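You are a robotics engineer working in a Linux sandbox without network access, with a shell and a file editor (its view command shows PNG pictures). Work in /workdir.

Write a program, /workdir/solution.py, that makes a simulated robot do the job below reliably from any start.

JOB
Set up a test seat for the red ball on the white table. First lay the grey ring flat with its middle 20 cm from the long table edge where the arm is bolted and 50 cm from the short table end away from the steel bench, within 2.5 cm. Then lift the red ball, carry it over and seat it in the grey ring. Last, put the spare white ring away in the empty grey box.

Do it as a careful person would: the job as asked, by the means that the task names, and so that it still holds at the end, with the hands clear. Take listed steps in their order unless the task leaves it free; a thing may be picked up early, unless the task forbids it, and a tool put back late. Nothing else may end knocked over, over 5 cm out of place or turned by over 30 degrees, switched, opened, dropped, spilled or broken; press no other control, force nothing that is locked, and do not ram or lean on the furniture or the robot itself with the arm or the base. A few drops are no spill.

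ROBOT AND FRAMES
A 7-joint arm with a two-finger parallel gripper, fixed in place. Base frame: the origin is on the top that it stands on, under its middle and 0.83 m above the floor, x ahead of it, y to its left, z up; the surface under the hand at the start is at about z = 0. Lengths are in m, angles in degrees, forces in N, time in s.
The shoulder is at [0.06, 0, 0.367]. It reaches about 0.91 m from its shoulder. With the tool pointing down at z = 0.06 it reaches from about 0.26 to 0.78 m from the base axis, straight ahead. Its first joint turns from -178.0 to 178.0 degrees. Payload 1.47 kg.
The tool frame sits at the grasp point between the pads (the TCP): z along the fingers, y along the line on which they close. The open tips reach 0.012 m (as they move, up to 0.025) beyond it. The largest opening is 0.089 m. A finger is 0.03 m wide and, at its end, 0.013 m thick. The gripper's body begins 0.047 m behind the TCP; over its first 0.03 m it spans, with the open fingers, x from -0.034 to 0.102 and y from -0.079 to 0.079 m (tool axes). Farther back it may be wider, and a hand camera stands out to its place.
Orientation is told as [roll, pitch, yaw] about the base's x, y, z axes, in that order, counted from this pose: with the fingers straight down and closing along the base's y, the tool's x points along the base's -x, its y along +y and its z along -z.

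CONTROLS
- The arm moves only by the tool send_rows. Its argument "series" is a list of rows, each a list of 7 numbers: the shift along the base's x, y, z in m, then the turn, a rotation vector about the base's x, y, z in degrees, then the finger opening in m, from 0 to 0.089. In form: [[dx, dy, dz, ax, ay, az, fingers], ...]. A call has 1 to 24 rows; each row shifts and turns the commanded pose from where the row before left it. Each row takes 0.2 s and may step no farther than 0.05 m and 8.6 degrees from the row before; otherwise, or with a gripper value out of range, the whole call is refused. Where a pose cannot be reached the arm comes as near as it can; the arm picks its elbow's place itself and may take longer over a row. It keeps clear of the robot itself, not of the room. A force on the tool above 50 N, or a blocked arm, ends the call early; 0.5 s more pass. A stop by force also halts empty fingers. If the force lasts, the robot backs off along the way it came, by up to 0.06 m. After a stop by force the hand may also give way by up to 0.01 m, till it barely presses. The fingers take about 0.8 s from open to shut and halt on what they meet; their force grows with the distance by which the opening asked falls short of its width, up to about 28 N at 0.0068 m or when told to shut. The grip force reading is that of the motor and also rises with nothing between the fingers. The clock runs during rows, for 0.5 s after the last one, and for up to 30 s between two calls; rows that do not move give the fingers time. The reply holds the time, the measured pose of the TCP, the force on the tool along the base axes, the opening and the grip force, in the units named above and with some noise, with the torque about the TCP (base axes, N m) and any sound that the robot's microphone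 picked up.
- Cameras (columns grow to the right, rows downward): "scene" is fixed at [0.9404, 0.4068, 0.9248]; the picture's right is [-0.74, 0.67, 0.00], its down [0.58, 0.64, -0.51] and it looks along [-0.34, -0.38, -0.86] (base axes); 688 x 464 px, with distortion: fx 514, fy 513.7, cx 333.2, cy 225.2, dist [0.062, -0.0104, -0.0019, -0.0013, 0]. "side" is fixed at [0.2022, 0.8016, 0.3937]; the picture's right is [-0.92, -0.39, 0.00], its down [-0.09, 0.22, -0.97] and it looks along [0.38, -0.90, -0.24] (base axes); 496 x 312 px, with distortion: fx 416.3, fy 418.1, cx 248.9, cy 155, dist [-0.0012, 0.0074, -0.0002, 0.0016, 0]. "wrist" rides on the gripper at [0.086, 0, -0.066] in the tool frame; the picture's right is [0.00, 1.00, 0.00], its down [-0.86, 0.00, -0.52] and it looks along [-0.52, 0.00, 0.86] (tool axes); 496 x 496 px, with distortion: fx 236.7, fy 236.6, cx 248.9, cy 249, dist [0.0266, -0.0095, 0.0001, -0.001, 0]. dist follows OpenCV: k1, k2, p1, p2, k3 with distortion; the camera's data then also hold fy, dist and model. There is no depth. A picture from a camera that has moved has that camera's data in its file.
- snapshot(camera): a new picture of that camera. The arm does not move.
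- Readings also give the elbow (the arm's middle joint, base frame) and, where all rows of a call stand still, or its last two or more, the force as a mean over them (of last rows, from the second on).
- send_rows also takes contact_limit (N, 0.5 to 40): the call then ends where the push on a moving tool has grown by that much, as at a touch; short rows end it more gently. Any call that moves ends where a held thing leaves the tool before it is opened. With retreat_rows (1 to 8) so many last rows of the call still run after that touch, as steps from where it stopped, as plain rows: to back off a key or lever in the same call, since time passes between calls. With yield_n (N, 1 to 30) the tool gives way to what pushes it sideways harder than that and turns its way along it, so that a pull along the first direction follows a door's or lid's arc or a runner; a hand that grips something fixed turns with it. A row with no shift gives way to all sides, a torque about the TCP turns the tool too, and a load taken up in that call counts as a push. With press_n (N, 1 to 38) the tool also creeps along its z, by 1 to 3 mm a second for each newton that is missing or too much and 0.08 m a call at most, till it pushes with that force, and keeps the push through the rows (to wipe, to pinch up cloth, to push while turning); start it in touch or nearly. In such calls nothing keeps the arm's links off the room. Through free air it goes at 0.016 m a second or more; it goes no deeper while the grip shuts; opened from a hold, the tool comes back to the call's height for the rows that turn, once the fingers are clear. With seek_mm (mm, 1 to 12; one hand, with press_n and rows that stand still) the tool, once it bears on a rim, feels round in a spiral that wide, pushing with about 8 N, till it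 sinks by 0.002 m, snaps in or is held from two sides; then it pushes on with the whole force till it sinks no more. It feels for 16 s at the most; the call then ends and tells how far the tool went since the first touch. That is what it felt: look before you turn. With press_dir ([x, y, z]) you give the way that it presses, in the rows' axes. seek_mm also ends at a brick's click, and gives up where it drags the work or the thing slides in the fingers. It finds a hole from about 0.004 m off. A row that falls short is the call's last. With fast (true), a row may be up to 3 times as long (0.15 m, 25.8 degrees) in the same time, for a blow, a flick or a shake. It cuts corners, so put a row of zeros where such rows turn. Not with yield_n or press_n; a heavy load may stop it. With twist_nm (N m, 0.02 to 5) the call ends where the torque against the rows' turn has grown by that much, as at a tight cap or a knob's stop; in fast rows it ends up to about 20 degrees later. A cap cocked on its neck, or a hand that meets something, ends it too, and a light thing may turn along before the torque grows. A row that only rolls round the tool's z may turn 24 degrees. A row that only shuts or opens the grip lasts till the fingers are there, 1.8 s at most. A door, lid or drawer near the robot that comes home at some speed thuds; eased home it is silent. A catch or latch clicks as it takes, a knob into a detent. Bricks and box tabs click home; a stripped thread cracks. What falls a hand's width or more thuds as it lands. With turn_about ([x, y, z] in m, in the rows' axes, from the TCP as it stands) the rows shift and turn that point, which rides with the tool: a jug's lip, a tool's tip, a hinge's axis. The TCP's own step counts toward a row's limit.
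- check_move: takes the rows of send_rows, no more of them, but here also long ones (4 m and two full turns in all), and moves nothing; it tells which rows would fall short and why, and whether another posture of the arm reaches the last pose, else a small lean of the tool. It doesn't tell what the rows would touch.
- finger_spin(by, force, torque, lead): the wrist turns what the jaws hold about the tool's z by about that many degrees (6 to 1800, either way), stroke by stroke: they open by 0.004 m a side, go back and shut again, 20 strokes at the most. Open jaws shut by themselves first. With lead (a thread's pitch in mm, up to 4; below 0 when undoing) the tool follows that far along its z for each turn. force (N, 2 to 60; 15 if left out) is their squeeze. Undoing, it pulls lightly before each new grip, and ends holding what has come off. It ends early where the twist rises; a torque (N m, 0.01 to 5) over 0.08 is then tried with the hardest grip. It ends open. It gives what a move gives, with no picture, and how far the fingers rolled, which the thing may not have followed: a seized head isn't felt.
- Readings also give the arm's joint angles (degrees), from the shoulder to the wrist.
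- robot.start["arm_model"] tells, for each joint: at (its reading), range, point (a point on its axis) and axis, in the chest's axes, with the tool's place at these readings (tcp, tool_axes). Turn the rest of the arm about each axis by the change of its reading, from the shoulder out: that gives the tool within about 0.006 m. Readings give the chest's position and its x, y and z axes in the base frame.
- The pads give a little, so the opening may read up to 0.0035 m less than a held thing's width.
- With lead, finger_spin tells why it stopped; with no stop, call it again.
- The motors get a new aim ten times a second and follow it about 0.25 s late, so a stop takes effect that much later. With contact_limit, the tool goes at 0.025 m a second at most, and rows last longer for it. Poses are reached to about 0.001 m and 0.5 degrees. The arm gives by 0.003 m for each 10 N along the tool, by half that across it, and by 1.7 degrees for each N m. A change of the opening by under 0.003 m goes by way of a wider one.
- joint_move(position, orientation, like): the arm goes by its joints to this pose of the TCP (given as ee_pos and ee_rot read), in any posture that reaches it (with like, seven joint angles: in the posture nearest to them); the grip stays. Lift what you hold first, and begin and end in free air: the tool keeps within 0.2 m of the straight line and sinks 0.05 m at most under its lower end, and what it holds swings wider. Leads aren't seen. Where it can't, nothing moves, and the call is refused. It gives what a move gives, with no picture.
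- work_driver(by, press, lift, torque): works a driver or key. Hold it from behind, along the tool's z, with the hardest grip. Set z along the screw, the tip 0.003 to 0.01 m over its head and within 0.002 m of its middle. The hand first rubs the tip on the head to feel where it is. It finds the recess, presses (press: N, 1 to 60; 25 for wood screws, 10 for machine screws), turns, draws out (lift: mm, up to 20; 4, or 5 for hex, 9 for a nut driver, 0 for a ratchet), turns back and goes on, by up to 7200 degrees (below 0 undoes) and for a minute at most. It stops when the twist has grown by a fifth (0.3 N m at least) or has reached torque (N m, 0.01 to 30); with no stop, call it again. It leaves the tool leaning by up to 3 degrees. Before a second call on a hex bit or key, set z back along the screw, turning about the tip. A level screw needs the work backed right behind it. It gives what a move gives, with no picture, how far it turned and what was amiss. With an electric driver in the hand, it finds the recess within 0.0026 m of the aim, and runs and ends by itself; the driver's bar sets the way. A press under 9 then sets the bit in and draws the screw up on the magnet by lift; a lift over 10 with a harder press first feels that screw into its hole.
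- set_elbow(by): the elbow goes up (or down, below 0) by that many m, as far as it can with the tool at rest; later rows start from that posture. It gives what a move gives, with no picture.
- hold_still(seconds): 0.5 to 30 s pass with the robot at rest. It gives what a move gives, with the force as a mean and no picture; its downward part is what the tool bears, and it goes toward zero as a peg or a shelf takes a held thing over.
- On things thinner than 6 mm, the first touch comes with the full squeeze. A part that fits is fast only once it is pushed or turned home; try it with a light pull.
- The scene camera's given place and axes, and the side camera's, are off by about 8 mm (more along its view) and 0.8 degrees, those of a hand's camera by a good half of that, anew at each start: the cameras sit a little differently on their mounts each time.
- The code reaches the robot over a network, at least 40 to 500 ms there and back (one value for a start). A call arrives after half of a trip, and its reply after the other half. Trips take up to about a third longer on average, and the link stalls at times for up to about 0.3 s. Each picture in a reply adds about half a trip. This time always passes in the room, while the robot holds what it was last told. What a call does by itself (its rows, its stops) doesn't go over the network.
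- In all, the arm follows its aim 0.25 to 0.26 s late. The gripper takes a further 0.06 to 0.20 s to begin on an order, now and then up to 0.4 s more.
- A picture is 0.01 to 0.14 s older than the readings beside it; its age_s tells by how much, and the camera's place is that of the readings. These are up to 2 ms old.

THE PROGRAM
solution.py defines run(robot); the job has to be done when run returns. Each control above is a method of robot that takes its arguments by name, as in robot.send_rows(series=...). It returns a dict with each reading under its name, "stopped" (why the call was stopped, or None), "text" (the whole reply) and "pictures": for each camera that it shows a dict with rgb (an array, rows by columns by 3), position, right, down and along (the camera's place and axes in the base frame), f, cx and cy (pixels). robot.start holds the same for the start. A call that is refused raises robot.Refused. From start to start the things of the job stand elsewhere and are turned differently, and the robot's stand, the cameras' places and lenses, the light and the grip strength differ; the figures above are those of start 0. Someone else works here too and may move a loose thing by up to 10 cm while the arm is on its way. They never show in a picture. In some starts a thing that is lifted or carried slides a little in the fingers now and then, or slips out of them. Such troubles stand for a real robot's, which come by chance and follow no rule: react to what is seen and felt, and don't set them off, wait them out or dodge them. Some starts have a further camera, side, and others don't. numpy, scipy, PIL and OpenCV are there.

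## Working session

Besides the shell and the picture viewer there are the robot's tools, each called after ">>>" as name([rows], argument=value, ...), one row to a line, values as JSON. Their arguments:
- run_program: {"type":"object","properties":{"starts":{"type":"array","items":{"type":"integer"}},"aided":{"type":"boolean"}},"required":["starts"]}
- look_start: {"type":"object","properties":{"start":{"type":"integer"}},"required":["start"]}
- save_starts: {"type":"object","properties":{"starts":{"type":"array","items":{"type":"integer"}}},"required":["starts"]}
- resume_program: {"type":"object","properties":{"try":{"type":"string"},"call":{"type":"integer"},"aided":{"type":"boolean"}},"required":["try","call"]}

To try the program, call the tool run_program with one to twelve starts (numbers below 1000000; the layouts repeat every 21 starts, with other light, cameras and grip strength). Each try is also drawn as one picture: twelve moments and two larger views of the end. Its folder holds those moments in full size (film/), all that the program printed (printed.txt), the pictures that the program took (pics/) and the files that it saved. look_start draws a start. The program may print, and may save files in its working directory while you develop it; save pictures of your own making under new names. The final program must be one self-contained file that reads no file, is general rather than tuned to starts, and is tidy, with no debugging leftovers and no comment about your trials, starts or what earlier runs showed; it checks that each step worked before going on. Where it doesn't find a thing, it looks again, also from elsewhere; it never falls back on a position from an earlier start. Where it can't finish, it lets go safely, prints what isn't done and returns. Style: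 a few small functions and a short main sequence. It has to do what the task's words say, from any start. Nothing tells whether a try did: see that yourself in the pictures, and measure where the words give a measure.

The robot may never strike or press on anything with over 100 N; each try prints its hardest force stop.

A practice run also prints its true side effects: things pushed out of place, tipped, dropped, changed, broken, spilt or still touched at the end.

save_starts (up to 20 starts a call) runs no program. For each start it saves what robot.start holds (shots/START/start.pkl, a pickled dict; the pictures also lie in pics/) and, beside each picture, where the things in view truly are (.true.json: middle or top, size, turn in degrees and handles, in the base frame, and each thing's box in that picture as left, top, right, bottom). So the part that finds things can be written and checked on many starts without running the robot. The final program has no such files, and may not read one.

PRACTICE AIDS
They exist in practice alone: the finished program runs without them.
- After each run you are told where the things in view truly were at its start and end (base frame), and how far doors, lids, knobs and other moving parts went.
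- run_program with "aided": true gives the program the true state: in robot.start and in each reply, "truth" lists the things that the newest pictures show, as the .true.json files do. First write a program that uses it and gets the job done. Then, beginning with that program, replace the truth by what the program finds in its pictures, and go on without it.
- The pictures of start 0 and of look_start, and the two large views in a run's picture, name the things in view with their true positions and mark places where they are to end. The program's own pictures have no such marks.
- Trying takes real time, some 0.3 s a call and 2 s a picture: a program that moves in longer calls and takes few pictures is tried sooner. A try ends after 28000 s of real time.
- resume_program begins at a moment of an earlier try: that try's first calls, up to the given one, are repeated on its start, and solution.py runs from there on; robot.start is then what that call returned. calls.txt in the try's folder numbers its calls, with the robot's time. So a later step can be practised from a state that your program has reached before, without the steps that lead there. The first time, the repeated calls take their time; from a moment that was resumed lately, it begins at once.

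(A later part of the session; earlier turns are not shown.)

>>> run_program(starts=[14,18,7,8,11,19,15,13], aided=true)

```text
start 14: the program ran to its end; ended at 192 s after 97 calls; force stops 0; side effects: none; picture: runs/020_start14/film.png
truly, at the start (base frame, m): ball seat middle [0.849, -0.02, 0.004], turned 39.0 degrees; front strip of the white table top [0.27, 0.03, 0.0], turned 180.0 degrees; test ball middle [0.416, 0.014, 0.019], turned -6.0 degrees; grey ball seat top [0.849, -0.02, 0.005], turned 39.0 degrees; ball seat middle [0.226, -0.037, 0.004], turned 52.0 degrees; spare box top [0.905, -0.172, 0.004], turned 75.0 degrees; hose fitting middle [0.44, -0.25, 0.016], turned -111.0 degrees; hose fitting middle [0.44, -0.21, 0.016], turned -157.0 degrees; parts box middle [0.47, -0.27, 0.03], turned 179.0 degrees; hose fitting middle [0.44, -0.29, 0.016], turned -65.0 degrees; hose fitting middle [0.5, -0.25, 0.016], turned -134.0 degrees; hose fitting middle [0.5, -0.21, 0.016], turned 180.0 degrees; hose fitting middle [0.44, -0.33, 0.016], turned -19.0 degrees; hose fitting middle [0.5, -0.29, 0.016], turned -88.0 degrees; test ball middle [0.28, -0.18, 0.023], turned 180.0 degrees; hose fitting middle [0.5, -0.33, 0.016], turned -42.0 degrees
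truly, at the end (base frame, m): ball seat middle [0.849, -0.02, 0.004], turned 39.0 degrees; front strip of the white table top [0.27, 0.03, 0.0], turned 180.0 degrees; test ball middle [0.416, 0.014, 0.019], turned -6.0 degrees; grey ball seat top [0.849, -0.02, 0.005], turned 39.0 degrees; ball seat middle [0.875, -0.158, 0.008], turned 36.0 degrees; spare box top [0.905, -0.172, 0.004], turned 75.0 degrees; test ball middle [0.28, -0.18, 0.023], turned 180.0 degrees; hose fitting middle [0.44, -0.21, 0.016], turned -157.0 degrees; hose fitting middle [0.5, -0.21, 0.016], turned 180.0 degrees; test ball middle [0.22, -0.18, 0.023], turned 180.0 degrees; hose fitting middle [0.44, -0.25, 0.016], turned -111.0 degrees; hose fitting middle [0.5, -0.25, 0.016], turned -134.0 degrees; parts box middle [0.47, -0.27, 0.03], turned 179.0 degrees; test ball middle [0.16, -0.18, 0.023], turned 180.0 degrees; ball tray middle [0.22, -0.21, 0.005], turned 180.0 degrees; hose fitting middle [0.44, -0.29, 0.016], turned -65.0 degrees
INJECT white ring dropped at [  0.756  -0.138   0.132 -10.929  45.1  ] held at tilt -25.0
Looking again, because the white ring is not to be seen where it was.
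INJECT white ring dropped at [  0.787  -0.144   0.132 -11.329  44.9  ] held at tilt 5.0
All three steps are done and checked.

start 18: the program ran to its end; ended at 545 s after 249 calls; force stops 0; side effects: none; picture: runs/020_start18/film.png
truly, at the start (base frame, m): ball seat middle [0.732, -0.151, 0.004], turned 22.0 degrees; front strip of the white table top [0.32, -0.02, 0.0], turned 180.0 degrees; test ball middle [0.207, -0.07, 0.019], turned -24.0 degrees; grey ball seat top [0.732, -0.151, 0.005], turned 22.0 degrees; ball seat middle [0.534, 0.073, 0.004], turned 67.0 degrees; spare box top [0.92, -0.089, 0.004], turned -131.0 degrees; test ball middle [0.33, -0.23, 0.023], turned 180.0 degrees; hose fitting middle [0.49, -0.26, 0.016], turned -157.0 degrees; hose fitting middle [0.55, -0.26, 0.016], turned 180.0 degrees; hose fitting middle [0.49, -0.3, 0.016], turned -111.0 degrees; test ball middle [0.27, -0.23, 0.023], turned 180.0 degrees; hose fitting middle [0.55, -0.3, 0.016], turned -134.0 degrees; parts box middle [0.52, -0.32, 0.03], turned 179.0 degrees; hose fitting middle [0.49, -0.34, 0.016], turned -65.0 degrees; ball tray middle [0.27, -0.26, 0.005], turned 180.0 degrees; hose fitting middle [0.55, -0.34, 0.016], turned -88.0 degrees
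truly, at the end (base frame, m): ball seat middle [0.732, -0.151, 0.004], turned 22.0 degrees; front strip of the white table top [0.32, -0.02, 0.0], turned 180.0 degrees; test ball middle [0.207, -0.07, 0.019], turned -24.0 degrees; grey ball seat top [0.732, -0.151, 0.005], turned 22.0 degrees; ball seat middle [0.658, -0.215, 0.02], turned 12.0 degrees; spare box top [0.92, -0.089, 0.004], turned -131.0 degrees; hose fitting middle [0.55, -0.26, 0.016], turned 180.0 degrees; hose fitting middle [0.55, -0.3, 0.016], turned -134.0 degrees; parts box middle [0.52, -0.32, 0.03], turned 179.0 degrees; hose fitting middle [0.49, -0.26, 0.016], turned -157.0 degrees; hose fitting middle [0.49, -0.3, 0.016], turned -111.0 degrees; hose fitting middle [0.55, -0.34, 0.016], turned -88.0 degrees; hose fitting middle [0.49, -0.34, 0.016], turned -65.0 degrees; slot nut middle [0.66, -0.26, 0.008], turned -157.0 degrees; hose fitting middle [0.55, -0.38, 0.016], turned -42.0 degrees; slot nut middle [0.66, -0.3, 0.008], turned -111.0 degrees
Looking again, because the white ring slipped out of the fingers.
INJECT white ring dropped at [ 0.784 -0.077  0.132 -6.129 45.1  ] held at tilt 0.0
Looking again, because the white ring was not found.
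Looking again, because the white ring was not found.
Looking again, because the white ring was not found.
Looking again, because the white ring was not found.
Looking again, because the white ring was not found.
Looking again, because the white ring was not found.
Looking again, because the white ring was not found.
Looking again, because the white ring was not found.
Looking again, because the white ring was not found.
Looking again, because the white ring was not found.
Not done: the white ring is not in the grey box

start 7: the program ran to its end; ended at 202 s after 99 calls; force stops 0; side effects: none; picture: runs/020_start7/film.png
truly, at the start (base frame, m): ball seat middle [0.707, 0.062, 0.004], turned 63.0 degrees; front strip of the white table top [0.22, -0.02, 0.0], turned 180.0 degrees; test ball middle [0.358, 0.068, 0.019], turned -169.0 degrees; grey ball seat top [0.707, 0.062, 0.005], turned 63.0 degrees; ball seat middle [0.269, 0.018, 0.004], turned 150.0 degrees; spare box top [0.879, -0.178, 0.004], turned 164.0 degrees
truly, at the end (base frame, m): ball seat middle [0.707, 0.062, 0.004], turned 63.0 degrees; front strip of the white table top [0.22, -0.02, 0.0], turned 180.0 degrees; test ball middle [0.358, 0.068, 0.019], turned -169.0 degrees; grey ball seat top [0.707, 0.062, 0.005], turned 63.0 degrees; ball seat middle [0.878, -0.188, 0.008], turned 17.0 degrees; spare box top [0.879, -0.178, 0.004], turned 164.0 degrees; hose fitting middle [0.39, -0.26, 0.016], turned -157.0 degrees; hose fitting middle [0.45, -0.26, 0.016], turned 180.0 degrees; test ball middle [0.23, -0.23, 0.023], turned 180.0 degrees; hose fitting middle [0.39, -0.3, 0.016], turned -111.0 degrees; hose fitting middle [0.45, -0.3, 0.016],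 turned -134.0 degrees; parts box middle [0.42, -0.32, 0.03], turned 179.0 degrees; test ball middle [0.17, -0.23, 0.023], turned 180.0 degrees; slot nut middle [0.56, -0.26, 0.008], turned -157.0 degrees; hose fitting middle [0.39, -0.34, 0.016], turned -65.0 degrees; hose fitting middle [0.45, -0.34, 0.016], turned -88.0 degrees
INJECT white ring dropped at [  0.73   -0.146   0.135 -12.476  44.9  ] held at tilt -15.0
Looking again, because the white ring is not to be seen where it was.
INJECT white ring dropped at [  0.761  -0.152   0.132 -12.142  45.2  ] held at tilt 10.0
All three steps are done and checked.

start 8: the program ran to its end; ended at 227 s after 106 calls; force stops 0; side effects: none; picture: runs/020_start8/film.png
truly, at the start (base frame, m): ball seat middle [0.531, -0.46, 0.004], turned 123.0 degrees; front strip of the white table top [0.212, -0.17, 0.0], turned 135.0 degrees; test ball middle [0.137, -0.181, 0.019], turned -115.0 degrees; grey ball seat top [0.531, -0.46, 0.005], turned 123.0 degrees; ball seat middle [0.204, -0.04, 0.004], turned -90.0 degrees; spare box top [0.524, -0.702, 0.004], turned 12.0 degrees
truly, at the end (base frame, m): ball seat middle [0.531, -0.46, 0.004], turned 123.0 degrees; front strip of the white table top [0.212, -0.17, 0.0], turned 135.0 degrees; test ball middle [0.137, -0.181, 0.019], turned -115.0 degrees; grey ball seat top [0.531, -0.46, 0.005], turned 123.0 degrees; ball seat middle [0.524, -0.664, 0.008], turned -110.0 degrees; spare box top [0.524, -0.702, 0.004], turned 13.0 degrees; test ball middle [0.071, -0.325, 0.023], turned 135.0 degrees; hose fitting middle [0.163, -0.46, 0.016], turned 158.0 degrees; hose fitting middle [0.205, -0.502, 0.016], turned 135.0 degrees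; test ball middle [0.028, -0.283, 0.023], turned 135.0 degrees; hose fitting middle [0.134, -0.488, 0.016], turned -156.0 degrees; hose fitting middle [0.177, -0.53, 0.016], turned -179.0 degrees; parts box middle [0.141, -0.523, 0.03], turned 134.0 degrees; test ball middle [-0.014, -0.24, 0.023], turned 135.0 degrees; ball tray middle [0.007, -0.304, 0.005], turned 135.0 degrees; hose fitting middle [0.106, -0.516, 0.016], turned -110.0 degrees
INJECT white ring dropped at [  0.44   -0.574   0.133 -56.617  45.1  ] held at tilt -25.0
INJECT white ring dropped at [  0.449  -0.588   0.133 -56.529  44.9  ] held at tilt 0.0
INJECT white ring dropped at [  0.457  -0.601   0.134 -56.3    45.3  ] held at tilt -5.0
All three steps are done and checked.

start 11: the program ran to its end; ended at 222 s after 106 calls; force stops 0; side effects: none; picture: runs/020_start11/film.png
truly, at the start (base frame, m): ball seat middle [0.381, -0.435, 0.004], turned -39.0 degrees; front strip of the white table top [0.212, -0.17, 0.0], turned 135.0 degrees; test ball middle [0.253, -0.164, 0.019], turned 79.0 degrees; grey ball seat top [0.381, -0.435, 0.005], turned -39.0 degrees; ball seat middle [0.484, -0.385, 0.004], turned 80.0 degrees; spare box top [0.537, -0.681, 0.004], turned -93.0 degrees
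truly, at the end (base frame, m): ball seat middle [0.381, -0.435, 0.004], turned -39.0 degrees; front strip of the white table top [0.212, -0.17, 0.0], turned 135.0 degrees; test ball middle [0.253, -0.164, 0.019], turned 79.0 degrees; grey ball seat top [0.381, -0.435, 0.005], turned -39.0 degrees; ball seat middle [0.535, -0.689, 0.008], turned 138.0 degrees; spare box top [0.537, -0.682, 0.004], turned -92.0 degrees; test ball middle [0.071, -0.325, 0.023], turned 135.0 degrees; hose fitting middle [0.163, -0.46, 0.016], turned 158.0 degrees; hose fitting middle [0.205, -0.502, 0.016], turned 135.0 degrees; test ball middle [0.028, -0.283, 0.023], turned 135.0 degrees; hose fitting middle [0.134, -0.488, 0.016], turned -156.0 degrees; hose fitting middle [0.177, -0.53, 0.016], turned -179.0 degrees; parts box middle [0.141, -0.523, 0.03], turned 134.0 degrees; test ball middle [-0.014, -0.24, 0.023], turned 135.0 degrees; ball tray middle [0.007, -0.304, 0.005], turned 135.0 degrees; hose fitting middle [0.106, -0.516, 0.016], turned -110.0 degrees
INJECT white ring dropped at [  0.452  -0.555   0.134 -54.842  45.2  ] held at tilt 0.0
Looking again, because the arm fell short.
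INJECT white ring dropped at [  0.468  -0.58    0.13  -54.741  44.7  ] held at tilt 55.0
All three steps are done and checked.

start 19: the program ran to its end; ended at 203 s after 98 calls; force stops 0; side effects: none; picture: runs/020_start19/film.png
truly, at the start (base frame, m): ball seat middle [0.437, -0.39, 0.004], turned 74.0 degrees; front strip of the white table top [0.212, -0.17, 0.0], turned 135.0 degrees; test ball middle [0.208, -0.12, 0.019], turned -147.0 degrees; grey ball seat top [0.437, -0.39, 0.005], turned 74.0 degrees; ball seat middle [0.389, -0.443, 0.004], turned 86.0 degrees; spare box top [0.613, -0.651, 0.004], turned -17.0 degrees
truly, at the end (base frame, m): ball seat middle [0.437, -0.39, 0.004], turned 74.0 degrees; front strip of the white table top [0.212, -0.17, 0.0], turned 135.0 degrees; test ball middle [0.208, -0.12, 0.019], turned -147.0 degrees; grey ball seat top [0.437, -0.39, 0.005], turned 74.0 degrees; ball seat middle [0.639, -0.647, 0.008], turned 115.0 degrees; spare box top [0.614, -0.651, 0.004], turned -18.0 degrees; test ball middle [0.071, -0.325, 0.023], turned 135.0 degrees; hose fitting middle [0.163, -0.46, 0.016], turned 158.0 degrees; hose fitting middle [0.205, -0.502, 0.016], turned 135.0 degrees; test ball middle [0.028, -0.283, 0.023], turned 135.0 degrees; hose fitting middle [0.134, -0.488, 0.016], turned -156.0 degrees; hose fitting middle [0.177, -0.53, 0.016], turned -179.0 degrees; parts box middle [0.141, -0.523, 0.03], turned 134.0 degrees; test ball middle [-0.014, -0.24, 0.023], turned 135.0 degrees; ball tray middle [0.007, -0.304, 0.005], turned 135.0 degrees; hose fitting middle [0.106, -0.516, 0.016], turned -110.0 degrees
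INJECT white ring dropped at [  0.515  -0.537   0.133 -49.525  45.1  ] held at tilt 0.0
INJECT white ring dropped at [  0.527  -0.547   0.134 -49.419  44.6  ] held at tilt 20.0
Looking again, because the fingers did not close on the white ring.
All three steps are done and checked.

start 15: the program ran to its end; ended at 219 s after 113 calls; force stops 0; side effects: none; picture: runs/020_start15/film.png
truly, at the start (base frame, m): ball seat middle [0.483, 0.346, 0.004], turned 108.0 degrees; front strip of the white table top [0.205, 0.177, 0.0], turned -135.0 degrees; test ball middle [0.295, 0.204, 0.019], turned 25.0 degrees; grey ball seat top [0.483, 0.346, 0.005], turned 108.0 degrees; ball seat middle [0.18, 0.28, 0.004], turned -169.0 degrees; spare box top [0.721, 0.482, 0.004], turned -61.0 degrees; test ball middle [0.361, 0.035, 0.023], turned -135.0 degrees; hose fitting middle [0.495, 0.127, 0.016], turned -112.0 degrees; test ball middle [0.318, -0.007, 0.023], turned -135.0 degrees
truly, at the end (base frame, m): ball seat middle [0.483, 0.346, 0.004], turned 108.0 degrees; front strip of the white table top [0.205, 0.177, 0.0], turned -135.0 degrees; test ball middle [0.295, 0.204, 0.019], turned 25.0 degrees; grey ball seat top [0.483, 0.346, 0.005], turned 108.0 degrees; ball seat middle [0.68, 0.459, 0.008], turned -39.0 degrees; spare box top [0.723, 0.483, 0.004], turned -61.0 degrees; test ball middle [0.361, 0.035, 0.023], turned -135.0 degrees; hose fitting middle [0.495, 0.127, 0.016], turned -112.0 degrees; test ball middle [0.318, -0.007, 0.023], turned -135.0 degrees; hose fitting middle [0.537, 0.17, 0.016], turned -135.0 degrees; hose fitting middle [0.523, 0.099, 0.016], turned -66.0 degrees; hose fitting middle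 [0.566, 0.142, 0.016], turned -89.0 degrees; parts box middle [0.559, 0.106, 0.03], turned -136.0 degrees; test ball middle [0.276, -0.049, 0.023], turned -135.0 degrees; ball tray middle [0.339, -0.028, 0.005], turned -135.0 degrees; hose fitting middle [0.552, 0.071, 0.016], turned -20.0 degrees
INJECT white ring dropped at [ 0.597  0.391  0.133 36.112 45.   ] held at tilt -15.0
INJECT white ring dropped at [ 0.611  0.4    0.133 36.087 45.1  ] held at tilt 0.0
INJECT white ring dropped at [ 0.624  0.41   0.132 35.941 45.   ] held at tilt 0.0
All three steps are done and checked.

start 13: the program ran to its end; ended at 219 s after 115 calls; force stops 0; side effects: none; picture: runs/020_start13/film.png
truly, at the start (base frame, m): ball seat middle [0.308, -0.357, 0.004], turned 41.0 degrees; front strip of the white table top [0.212, -0.24, 0.0], turned 135.0 degrees; test ball middle [0.192, -0.153, 0.019], turned -19.0 degrees; grey ball seat top [0.308, -0.357, 0.005], turned 41.0 degrees; ball seat middle [0.287, -0.269, 0.004], turned 70.0 degrees; spare box top [0.561, -0.624, 0.004], turned 105.0 degrees; test ball middle [0.071, -0.396, 0.023], turned 135.0 degrees; test ball middle [0.028, -0.354, 0.023], turned 135.0 degrees; cross screwdriver middle [-0.113, -0.537, 0.015], turned 141.0 degrees; ball tray middle [0.007, -0.375, 0.005], turned 135.0 degrees; test ball middle [-0.014, -0.311, 0.023], turned 135.0 degrees; hose fitting middle [0.106, -0.587, 0.016], turned -110.0 degrees; hose fitting middle [0.078, -0.615, 0.016], turned -64.0 degrees; hose fitting middle [0.134, -0.559, 0.016], turned -156.0 degrees; hose fitting middle [0.163, -0.53, 0.016], turned 158.0 degrees; parts box middle [0.141, -0.594, 0.03], turned 134.0 degrees
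truly, at the end (base frame, m): ball seat middle [0.308, -0.357, 0.004], turned 41.0 degrees; front strip of the white table top [0.212, -0.24, 0.0], turned 135.0 degrees; test ball middle [0.192, -0.153, 0.019], turned -19.0 degrees; grey ball seat top [0.308, -0.357, 0.005], turned 41.0 degrees; ball seat middle [0.555, -0.638, 0.008], turned -63.0 degrees; spare box top [0.562, -0.625, 0.004], turned 105.0 degrees; test ball middle [0.071, -0.396, 0.023], turned 135.0 degrees; test ball middle [0.028, -0.354, 0.023], turned 135.0 degrees; hose fitting middle [0.163, -0.53, 0.016], turned 158.0 degrees; test ball middle [-0.014, -0.311, 0.023], turned 135.0 degrees; ball tray middle [0.007, -0.375, 0.005], turned 135.0 degrees; hose fitting middle [0.205, -0.573, 0.016], turned 135.0 degrees; hose fitting middle [0.134, -0.559, 0.016], turned -156.0 degrees; parts box middle [0.141, -0.594, 0.03], turned 134.0 degrees; hose fitting middle [0.177, -0.601, 0.016], turned -179.0 degrees; hose fitting middle [0.106, -0.587, 0.016], turned -110.0 degrees
INJECT white ring dropped at [  0.467  -0.504   0.133 -51.     44.7  ] held at tilt 0.0
INJECT white ring dropped at [  0.477  -0.518   0.132 -51.571  44.9  ] held at tilt 0.0
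INJECT white ring dropped at [  0.488  -0.528   0.133 -51.171  45.   ] held at tilt 0.0
All three steps are done and checked.
```

```bash
cd /workdir && ls runs | tail -20 && cat dev/build.sh && wc -l dev/final.py && sed -n 1,400p dev/final.py
```

```text
016_start3
017_start0
017_start14
017_start17
017_start18
017_start4
017_start9
018_start1
018_start19
018_start4
018_start6
019_start18
020_start11
020_start13
020_start14
020_start15
020_start18
020_start19
020_start7
020_start8
cd /workdir
if [ "$1" = clean ]; then cp dev/final.py solution.py; else cat dev/final.py dev/logger.py > solution.py; fi
python3 -c "import ast;ast.parse(open('solution.py').read())"; wc -l solution.py
775 dev/final.py
"""Lay the grey ring at its place, seat the red ball in it and put the white ring in the grey box.

Everything is measured with the wrist camera. A pose is (x, y, z, yaw, tilt): at tilt 0 the fingers
point down, yaw is the direction in which the camera stands out, and a tilt swings the fingers that way.
"""
import contextlib
import itertools
from typing import NamedTuple

import cv2
import numpy as np
from numpy.linalg import norm
from scipy import ndimage, optimize
from scipy.spatial.transform import Rotation

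# The job and the sizes of its things
GREY, BALL, WHITE, BOX = "grey ring", "red ball", "white ring", "grey box"
FROM_EDGE, FROM_END = 0.20, 0.50
RING_R, HOLE_R, RING_H, BALL_R, SEATED_Z = 0.021, 0.0105, 0.008, 0.019, 0.024
BOX_HALF, BOX_H, BOX_FLOOR = np.array([0.07, 0.10]), 0.06, 0.004
RADIUS = {GREY: RING_R, BALL: BALL_R, WHITE: RING_R}

# The robot, and how it is moved
UP = np.array([0.0, 0.0, 1.0])
SHOULDER = np.array([0.06, 0.0, 0.367])
CAMERA = np.array([0.086, 0.0, -0.066])
STAND = ((-0.14, 0.137), (-0.137, 0.212), (0.065, 0.10))
OPEN, READY, LIFT = 0.089, 0.062, 0.09
ROUNDS, SHORT_LIST = 12, 30

# Places for the camera: along the table, in from its long edge, height, yaw from the table's, tilt
VIEWPOINTS = [(0.80, 0.16, 0.42, 0, 31), (0.45, 0.16, 0.42, 0, 20), (0.50, 0.00, 0.30, 70, 10),
              (0.50, 0.30, 0.30, -70, 10), (0.38, 0.12, 0.28, 0, 0), (0.62, 0.14, 0.28, 0, 20),
              (0.85, 0.16, 0.33, 0, 40), (0.60, 0.36, 0.45, 0, 25)]


class Trouble(Exception):
    """Something did not go as planned; the hand is cleared and the table looked over again."""


# ---------------------------------------------------------------- geometry

def distance(a, b):
    """The distance as seen from above."""
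    return norm(a[..., :2] - b[..., :2], axis=-1)


def heading(degrees):
    return np.array([np.cos(np.radians(degrees)), np.sin(np.radians(degrees)), 0.0])


def bearing(point):
    return np.degrees(np.arctan2(point[1], point[0] - SHOULDER[0]))


def circle(centre, radius):
    return centre + radius * np.array([heading(degrees) for degrees in range(0, 360, 10)])


def lattice(spans, step):
    lines = [np.linspace(low, high, round((high - low) / step) + 1) for low, high in spans]
    return np.stack(np.meshgrid(*lines), -1).reshape(-1, len(spans))


def faces(spans, step, count=3):
    """Points on those faces of a block that are square to its first so many axes."""
    points = lattice(spans, step)
    return points[np.isclose(points[:, :count, None], np.array(spans)[:count]).any((1, 2))]


def axes(yaw, tilt):
    """The tool's axes as columns."""
    (cos, sin, _), outward = heading(tilt), heading(yaw)
    return np.column_stack([cos * outward + sin * UP, heading(yaw - 90), sin * outward - cos * UP])


def pose_for(tool_point, place, yaw, tilt):
    """The pose that brings a point of the tool frame to a place."""
    return np.r_[place - axes(yaw, tilt) @ tool_point, yaw, tilt]


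def backed(pose, length):
    return np.r_[pose[:3] - length * axes(*pose[3:])[:, 2], pose[3:]]


def lifted(pose, height=LIFT):
    """The pose drawn back along the fingers till it is that much higher."""
    return backed(pose, height / np.cos(np.radians(pose[4])))


# ---------------------------------------------------------------- the arm

class Hold(NamedTuple):
    """What is in the fingers, where its middle is in the tool frame, and the tilt at which it is level."""
    name: str
    point: np.ndarray
    tilt: float


class Arm:
    def __init__(self, robot):
        self.robot, self.state = robot, robot.start
        self.opening, self.hold, self.stopped_at = OPEN, None, []

    def frame(self):
        return Rotation.from_euler("xyz", self.state["ee_rot"], degrees=True).as_matrix() @ np.diag([-1.0, 1.0, -1.0])

    def pose(self):
        frame, outward = self.frame(), bearing(self.state["ee_pos"])
        yaw, tilt = np.degrees([np.arctan2(frame[0, 1], -frame[1, 1]), np.arcsin(frame[2, 0])])
        return np.r_[self.state["ee_pos"], outward + (yaw - outward + 180) % 360 - 180, tilt]

    def rows(self, poses):
        """The rows that lead from the measured pose through these."""
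        shifts = np.diff([self.pose(), *poses], axis=0)[:, :3]
        frames = Rotation.from_matrix([self.frame(), *(axes(*pose[3:]) for pose in poses)])
        turns = (frames[1:] * frames[:-1].inv()).as_rotvec(degrees=True)
        return np.c_[shifts, turns, np.full(len(poses), self.opening)].tolist()

    def reaches(self, *poses):
        return "would fall short" not in self.robot.check_move(series=self.rows(poses))

    def send(self, series, **guard):
        self.state = self.robot.send_rows(series=series, **guard)
        if self.hold and self.state["width"] < 0.025:
            name, self.hold = self.hold.name, None
            raise Trouble(f"the {name} slipped out of the fingers")

    def move(self, goal, touch_ends=False, **guard):
        """Go straight to a pose, starting and stopping softly, and slowly with a load or near the table."""
        longest = 0.024 if self.hold or self.pose()[2] < LIFT else 0.044

        def row_count(way):
            return int(np.pi / 2 * max(norm(way[:3]) / longest, norm(way[3:]) / 8)) + 2

        for legs_left in range(row_count(goal - self.pose()) // 22 + 1, 0, -1):
            way = (goal - self.pose()) / legs_left
            shares = (1 - np.cos(np.linspace(0, np.pi, min(row_count(way), 24) + 1)[1:])) / 2
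            self.send(self.rows(self.pose() + np.outer(shares, way)), **guard)
            if self.state["stopped"]:
                break
        if touch_ends and self.state["stopped"] and norm((goal - self.pose())[:3]) < 0.03:
            return
        if self.state["stopped"] or norm((goal - self.pose())[:3]) > 0.015:
            self.stopped_at.append(goal)
            raise Trouble(self.state["stopped"] or "the arm fell short")

    def unwind(self, pose):
        """Take up a pose in free air with the elbow straight up, from where it drifts in straight moves."""
        turn = Rotation.from_matrix(axes(*pose[3:]) @ np.diag([-1.0, 1.0, -1.0])).as_euler("xyz", degrees=True)
        with contextlib.suppress(self.robot.Refused):
            self.state = self.robot.joint_move(position=pose[:3].tolist(), orientation=turn.tolist(),
                                               like=[float(bearing(pose)), -30, 0, 140, 0, 41, 0])

    def travel(self, pose):
        """Go to a pose high over the table. A drifted elbow may end the straight move early, and is set right."""
        with contextlib.suppress(Trouble):
            self.move(pose)
        if self.pose()[2] < 2 * LIFT:
            raise Trouble("the arm did not get clear of the table")
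        if abs(self.state["joint angles"][2]) > 15 or norm((pose - self.pose())[:3]) > 0.015:
            self.unwind(pose)

    def grip(self, opening):
        if opening != self.opening:
            self.opening = opening
            self.send([[0, 0, 0, 0, 0, 0, opening]])

    def let_go(self):
        opening, self.hold = 2 * RADIUS[self.hold.name] + 0.014, None
        self.grip(opening)

    def rise(self):
        missing = LIFT + 0.025 - self.pose()[2]
        if missing > 0.01:
            self.move(lifted(self.pose(), missing))


# ---------------------------------------------------------------- pictures

class View:
    """An undistorted picture, with the camera's pose corrected for the error of its mount."""

    def __init__(self, picture, mount):
        self.lens = np.array([[picture["f"], 0, picture["cx"]],
                              [0, picture.get("fy", picture["f"]), picture["cy"]], [0, 0, 1]])
        distortion = np.array(picture.get("dist", np.zeros(5)), float)
        self.rgb = cv2.undistort(np.ascontiguousarray(picture["rgb"]), self.lens, distortion).astype(np.float32)
        self.white = np.percentile(brightness(self.rgb)[saturation(self.rgb) < 0.3], 85)
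        self.told = np.array(picture["position"]), np.column_stack([picture[k] for k in ("right", "down", "along")])
        self.remount(mount)

    def remount(self, mount):
        origin, frame = self.told
        self.origin = origin + frame @ mount[:3]
        self.frame = frame @ Rotation.from_rotvec(mount[3:]).as_matrix()

    def pixels(self, points):
        seen = (points - self.origin) @ self.frame @ self.lens.T
        return np.where(seen[..., 2:] > 0.01, seen[..., :2] / np.maximum(seen[..., 2:], 0.01), -99)

    def rays(self, pixels):
        rays = np.insert(np.asarray(pixels, float), 2, 1, axis=-1) @ np.linalg.inv(self.lens).T @ self.frame.T
        return rays / norm(rays, axis=-1, keepdims=True)

    def on_level(self, points, z):
        """Where the lines of sight through these points meet the height z."""
        sight = points - self.origin
        return self.origin + sight * (z - self.origin[2]) / np.minimum(sight[..., 2:], -1e-3)

    def shows(self, points):
        """Which points are in the picture and not behind the open hand."""
        pixels = self.pixels(points)
        across, down = np.moveaxis((pixels - self.lens[:2, 2]) / self.lens[0, 0], -1, 0)
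        inside = np.all((pixels > 5) & (pixels < np.subtract(self.rgb.shape[1::-1], 5)), axis=-1)
        return inside & ((down < 0.17) | ((down < 0.75) & (np.abs(across) < 0.33)))

    def colours(self, points):
        pixels = np.float32(self.pixels(points)).reshape(-1, 2)
        sheet = np.resize(pixels, (len(pixels) // 512 + 1, 512, 2))
        return cv2.remap(self.rgb, sheet, None, cv2.INTER_LINEAR).reshape(-1, 3)[:len(pixels)].reshape(points.shape)

    def like_table(self, rgb):
        return (brightness(rgb) > 0.55 * self.white) & (saturation(rgb) < 0.35)

    def grid(self, z, step):
        """Points at the height z that the picture may show, in rows (y) and columns (x)."""
        half = min(1.4 * self.origin[2], 0.5)
        x, y = np.meshgrid(*[np.arange(-half, half, step)] * 2)
        return self.on_level(self.origin + self.frame[:, 2], z) + np.stack([x, y, 0 * x], -1)


def brightness(rgb):
    return rgb.mean(-1)


def saturation(rgb):
    return np.ptp(rgb, axis=-1) / (rgb.max(-1) + 10)


def edge_field(rgb, faintest):
    """Edges of either sign and any contrast, as complex numbers with twice the edge's angle."""
    down, across = np.gradient(cv2.GaussianBlur(np.log(brightness(rgb) + 20), (0, 0), 0.8))
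    slope = across + 1j * down
    return slope ** 2 / (cv2.GaussianBlur(np.abs(slope) ** 2, (0, 0), 2.5) + faintest ** 2)


def outline_match(field, normals):
    """How well the edges fit an outline, given as an image of its normals, at each place."""
    kernel = normals ** 2 / np.sum(np.abs(normals) ** 2)
    return sum(cv2.filter2D(np.float32(part(field)), -1, np.float32(part(kernel)), borderType=cv2.BORDER_CONSTANT)
               for part in (np.real, np.imag))


def summits(score, grid, least):
    """The peaks of a score, highest first, each with its place finer than the grid."""
    def offset(before, top, after):
        return 0.5 * (before - after) / min(before - 2 * top + after, -1e-9) * norm(grid[0, 1] - grid[0, 0])

    peaks = np.argwhere(((score == ndimage.maximum_filter(score, 21)) & (score > least))[1:-1, 1:-1]) + 1
    for row, col in sorted(peaks, key=lambda peak: -score[tuple(peak)]):
        finer = [offset(*score[row, col - 1:col + 2]), offset(*score[row - 1:row + 2, col]), 0]
        yield score[row, col], grid[row, col] + finer


def find_rings(view):
    """The middles of the grey and the white ring, if they lie flat in sight."""
    grid = view.grid(RING_H, 0.001)
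    field = edge_field(view.colours(grid), 0.004)
    offset = np.arange(-25, 26) + 1j * np.arange(-25, 26)[:, None]
    score = np.mean([outline_match(field, np.exp(1j * np.angle(offset) - (np.abs(offset) - 1000 * radius) ** 2 / 3))
                     for radius in (RING_R, HOLE_R)], axis=0)
    found = {}
    for fit, top in summits(score, grid, 0.65):
        hole, face, around = (view.colours(circle(top, radius)) for radius in (0.006, 0.016, 0.032))
        dim, shade, bright = np.percentile(brightness(face), [10, 50, 90])
        if dim < 0.55 * bright or np.median(saturation(face)) > 0.2 or np.mean(saturation(around) > 0.35) > 0.4:
            continue
        ground, on_table = np.median(brightness(around)), np.mean(view.like_table(around)) > 0.5
        white = shade > max(0.88 * ground, 1.12 * np.median(brightness(hole)), 0.7 * view.white)
        if white and (on_table or fit > 1.15):
            found.setdefault(WHITE, top - UP * RING_H / 2)
        elif 0.35 * ground < shade < 0.9 * ground and on_table:
            found.setdefault(GREY, top - UP * RING_H / 2)
    return found


def find_ball(view, least_free=0.55):
    """The middle of a round red patch of the ball's size, with at least that share of bare table round it."""
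    red, green, blue = np.moveaxis(cv2.GaussianBlur(view.rgb, (0, 0), 0.7), -1, 0)
    mask = np.uint8(red > 1.5 * np.maximum(green, blue) + 8)
    found = {}
    for contour in cv2.findContours(mask, cv2.RETR_EXTERNAL, cv2.CHAIN_APPROX_NONE)[0]:
        hull = cv2.convexHull(contour)[:, 0]
        if len(hull) < 8:
            continue
        rays = view.rays(hull)
        axis = np.linalg.lstsq(rays, np.ones(len(rays)), rcond=None)[0]
        angles = np.arccos(np.clip(rays @ axis / norm(axis), -1, 1))
        by_size = view.origin + axis / norm(axis) * BALL_R / np.sin(angles.mean())
        place = view.on_level(by_size, BALL_R)
        outline = circle(0, BALL_R) @ np.linalg.svd(axis[None])[2][[1, 2, 0]]
        whole = cv2.contourArea(hull) > 0.7 * cv2.contourArea(np.float32(view.pixels(by_size + outline)))
        on_table = norm(place - by_size) < 0.2 * norm(place - view.origin)
        free = np.mean(view.like_table(view.colours(by_size + 1.4 * outline)))
        if angles.std() < 0.06 * angles.mean() and whole and on_table and free > least_free:
            found, least_free = {BALL: place}, free
    return found


def find_box(view, table):
    """The middle of the grey box's rim, followed by its turn."""
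    grid = view.grid(BOX_H, 0.002)
    rgb = view.colours(grid)
    field = edge_field(rgb, 0.01)
    grey = (saturation(rgb) < 0.25) & (brightness(rgb) > 0.15 * view.white) & (brightness(rgb) < 0.8 * view.white)
    possible = (cv2.blur(np.float32(grey), (55, 55)) > 0.85) & table.covers(grid, 0.02) & (distance(grid, SHOULDER) > 0.35)
    offset = 0.002 * (np.arange(-64, 65) + 1j * np.arange(-64, 65)[:, None])

    def match(degrees):
        turn = np.exp(1j * np.radians(degrees))
        x, y = np.abs((offset / turn).real) - BOX_HALF[0], np.abs((offset / turn).imag) - BOX_HALF[1]
        return possible * outline_match(field, turn * np.where(x > y, 1, 1j) * np.exp(-(np.maximum(x, y) / 0.004) ** 2))

    rough = max(range(0, 180, 5), key=lambda degrees: match(degrees).max())
    turn = max(range(rough - 3, rough + 4), key=lambda degrees: match(degrees).max())
    for _, middle in summits(match(turn), grid, 0.7):
        return {BOX: np.r_[middle, turn]}
    return {}


def calibrate(views):
    """The error of the camera's mount that makes all views agree on where the things lie."""
    sightings = [(name, view, view.pixels(place), place[2])
                 for view in views for name, place in (find_rings(view) | find_ball(view)).items()]

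    def misfit(mount):
        errors = [mount / np.repeat([0.004, 0.008], 3)]
        for view in views:
            view.remount(mount)
        for thing in sorted({name for name, *_ in sightings}):
            places = [view.on_level(view.origin + view.rays(pixel), z) for name, view, pixel, z in sightings
                      if name == thing]
            errors += [(a - b)[:2] / (0.001 * len(places) ** 0.5) for a, b in itertools.combinations(places, 2)]
        return np.concatenate(errors)

    mount = np.zeros(6)
    for scale in (3, 1):
        mount = optimize.least_squares(misfit, mount, loss="cauchy", f_scale=scale, x_scale=0.005).x
    for view in views:
        view.remount(mount)
    return mount


# ---------------------------------------------------------------- the table

class Table(NamedTuple):
    """Measures run from the foot, on the long edge beside the arm: along that edge, inward and up."""
    foot: np.ndarray
    frame: np.ndarray
    end: float

    def point(self, measures):
        return self.foot + np.asarray(measures) @ self.frame

    def covers(self, points, margin=0.0):
        along, inward, _ = np.moveaxis((points - self.foot) @ self.frame.T, -1, 0)
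        return (inward > margin) & (along < self.end - margin)


def drop_offs(view):
    """Points where the bright table top meets the dark floor, and the outward direction at each."""
    grid = view.grid(0.0, 0.002)
    light = brightness(cv2.GaussianBlur(view.colours(grid), (0, 0), 1.0))
    edges = cv2.Canny(np.uint8(light), 0.2 * view.white, 0.3 * view.white, L2gradient=True) > 0
    points, (down, across) = grid[edges], (slope[edges] for slope in np.gradient(light))
    outward = -np.column_stack([across, down, 0 * down]) / (np.hypot(across, down)[:, None] + 1e-9)
    inside, beyond = view.colours(points - 0.01 * outward), view.colours(points + 0.014 * outward)
    floor = (brightness(beyond) < 0.45 * brightness(inside)) & (saturation(beyond) < 0.35)
    keep = view.like_table(inside) & floor & view.shows(points + 0.014 * outward) & (norm(points, axis=1) > 0.3)
    return points[keep], outward[keep]


def best_line(points, outward, normal, nearest, farthest):
    """The points of the best supported edge that faces along the normal, within a range from the base."""
    offsets, facing = points @ normal, outward @ normal > 0.97
    counts, bins = np.histogram(offsets[facing], np.arange(nearest, farthest, 0.004))
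    offset = bins[np.convolve(counts, [1, 1, 1], "same").argmax()] + 0.002
    return points[facing & (np.abs(offsets - offset) < 0.008)]


def find_table(views):
    """The long edge by the arm and the end ahead, which has bare floor beyond it (infinite till seen)."""
    points, outward = map(np.vstack, zip(*map(drop_offs, views)))
    edge = max((best_line(points, outward, heading(degrees), 0.03, 0.35) for degrees in range(360)), key=len)
    if len(edge) < 150:
        return None
    along = np.linalg.svd(edge - edge.mean(0), full_matrices=False)[2][0]
    along *= np.sign(along[0])
    foot = edge.mean(0) - (edge.mean(0) @ along) * along
```

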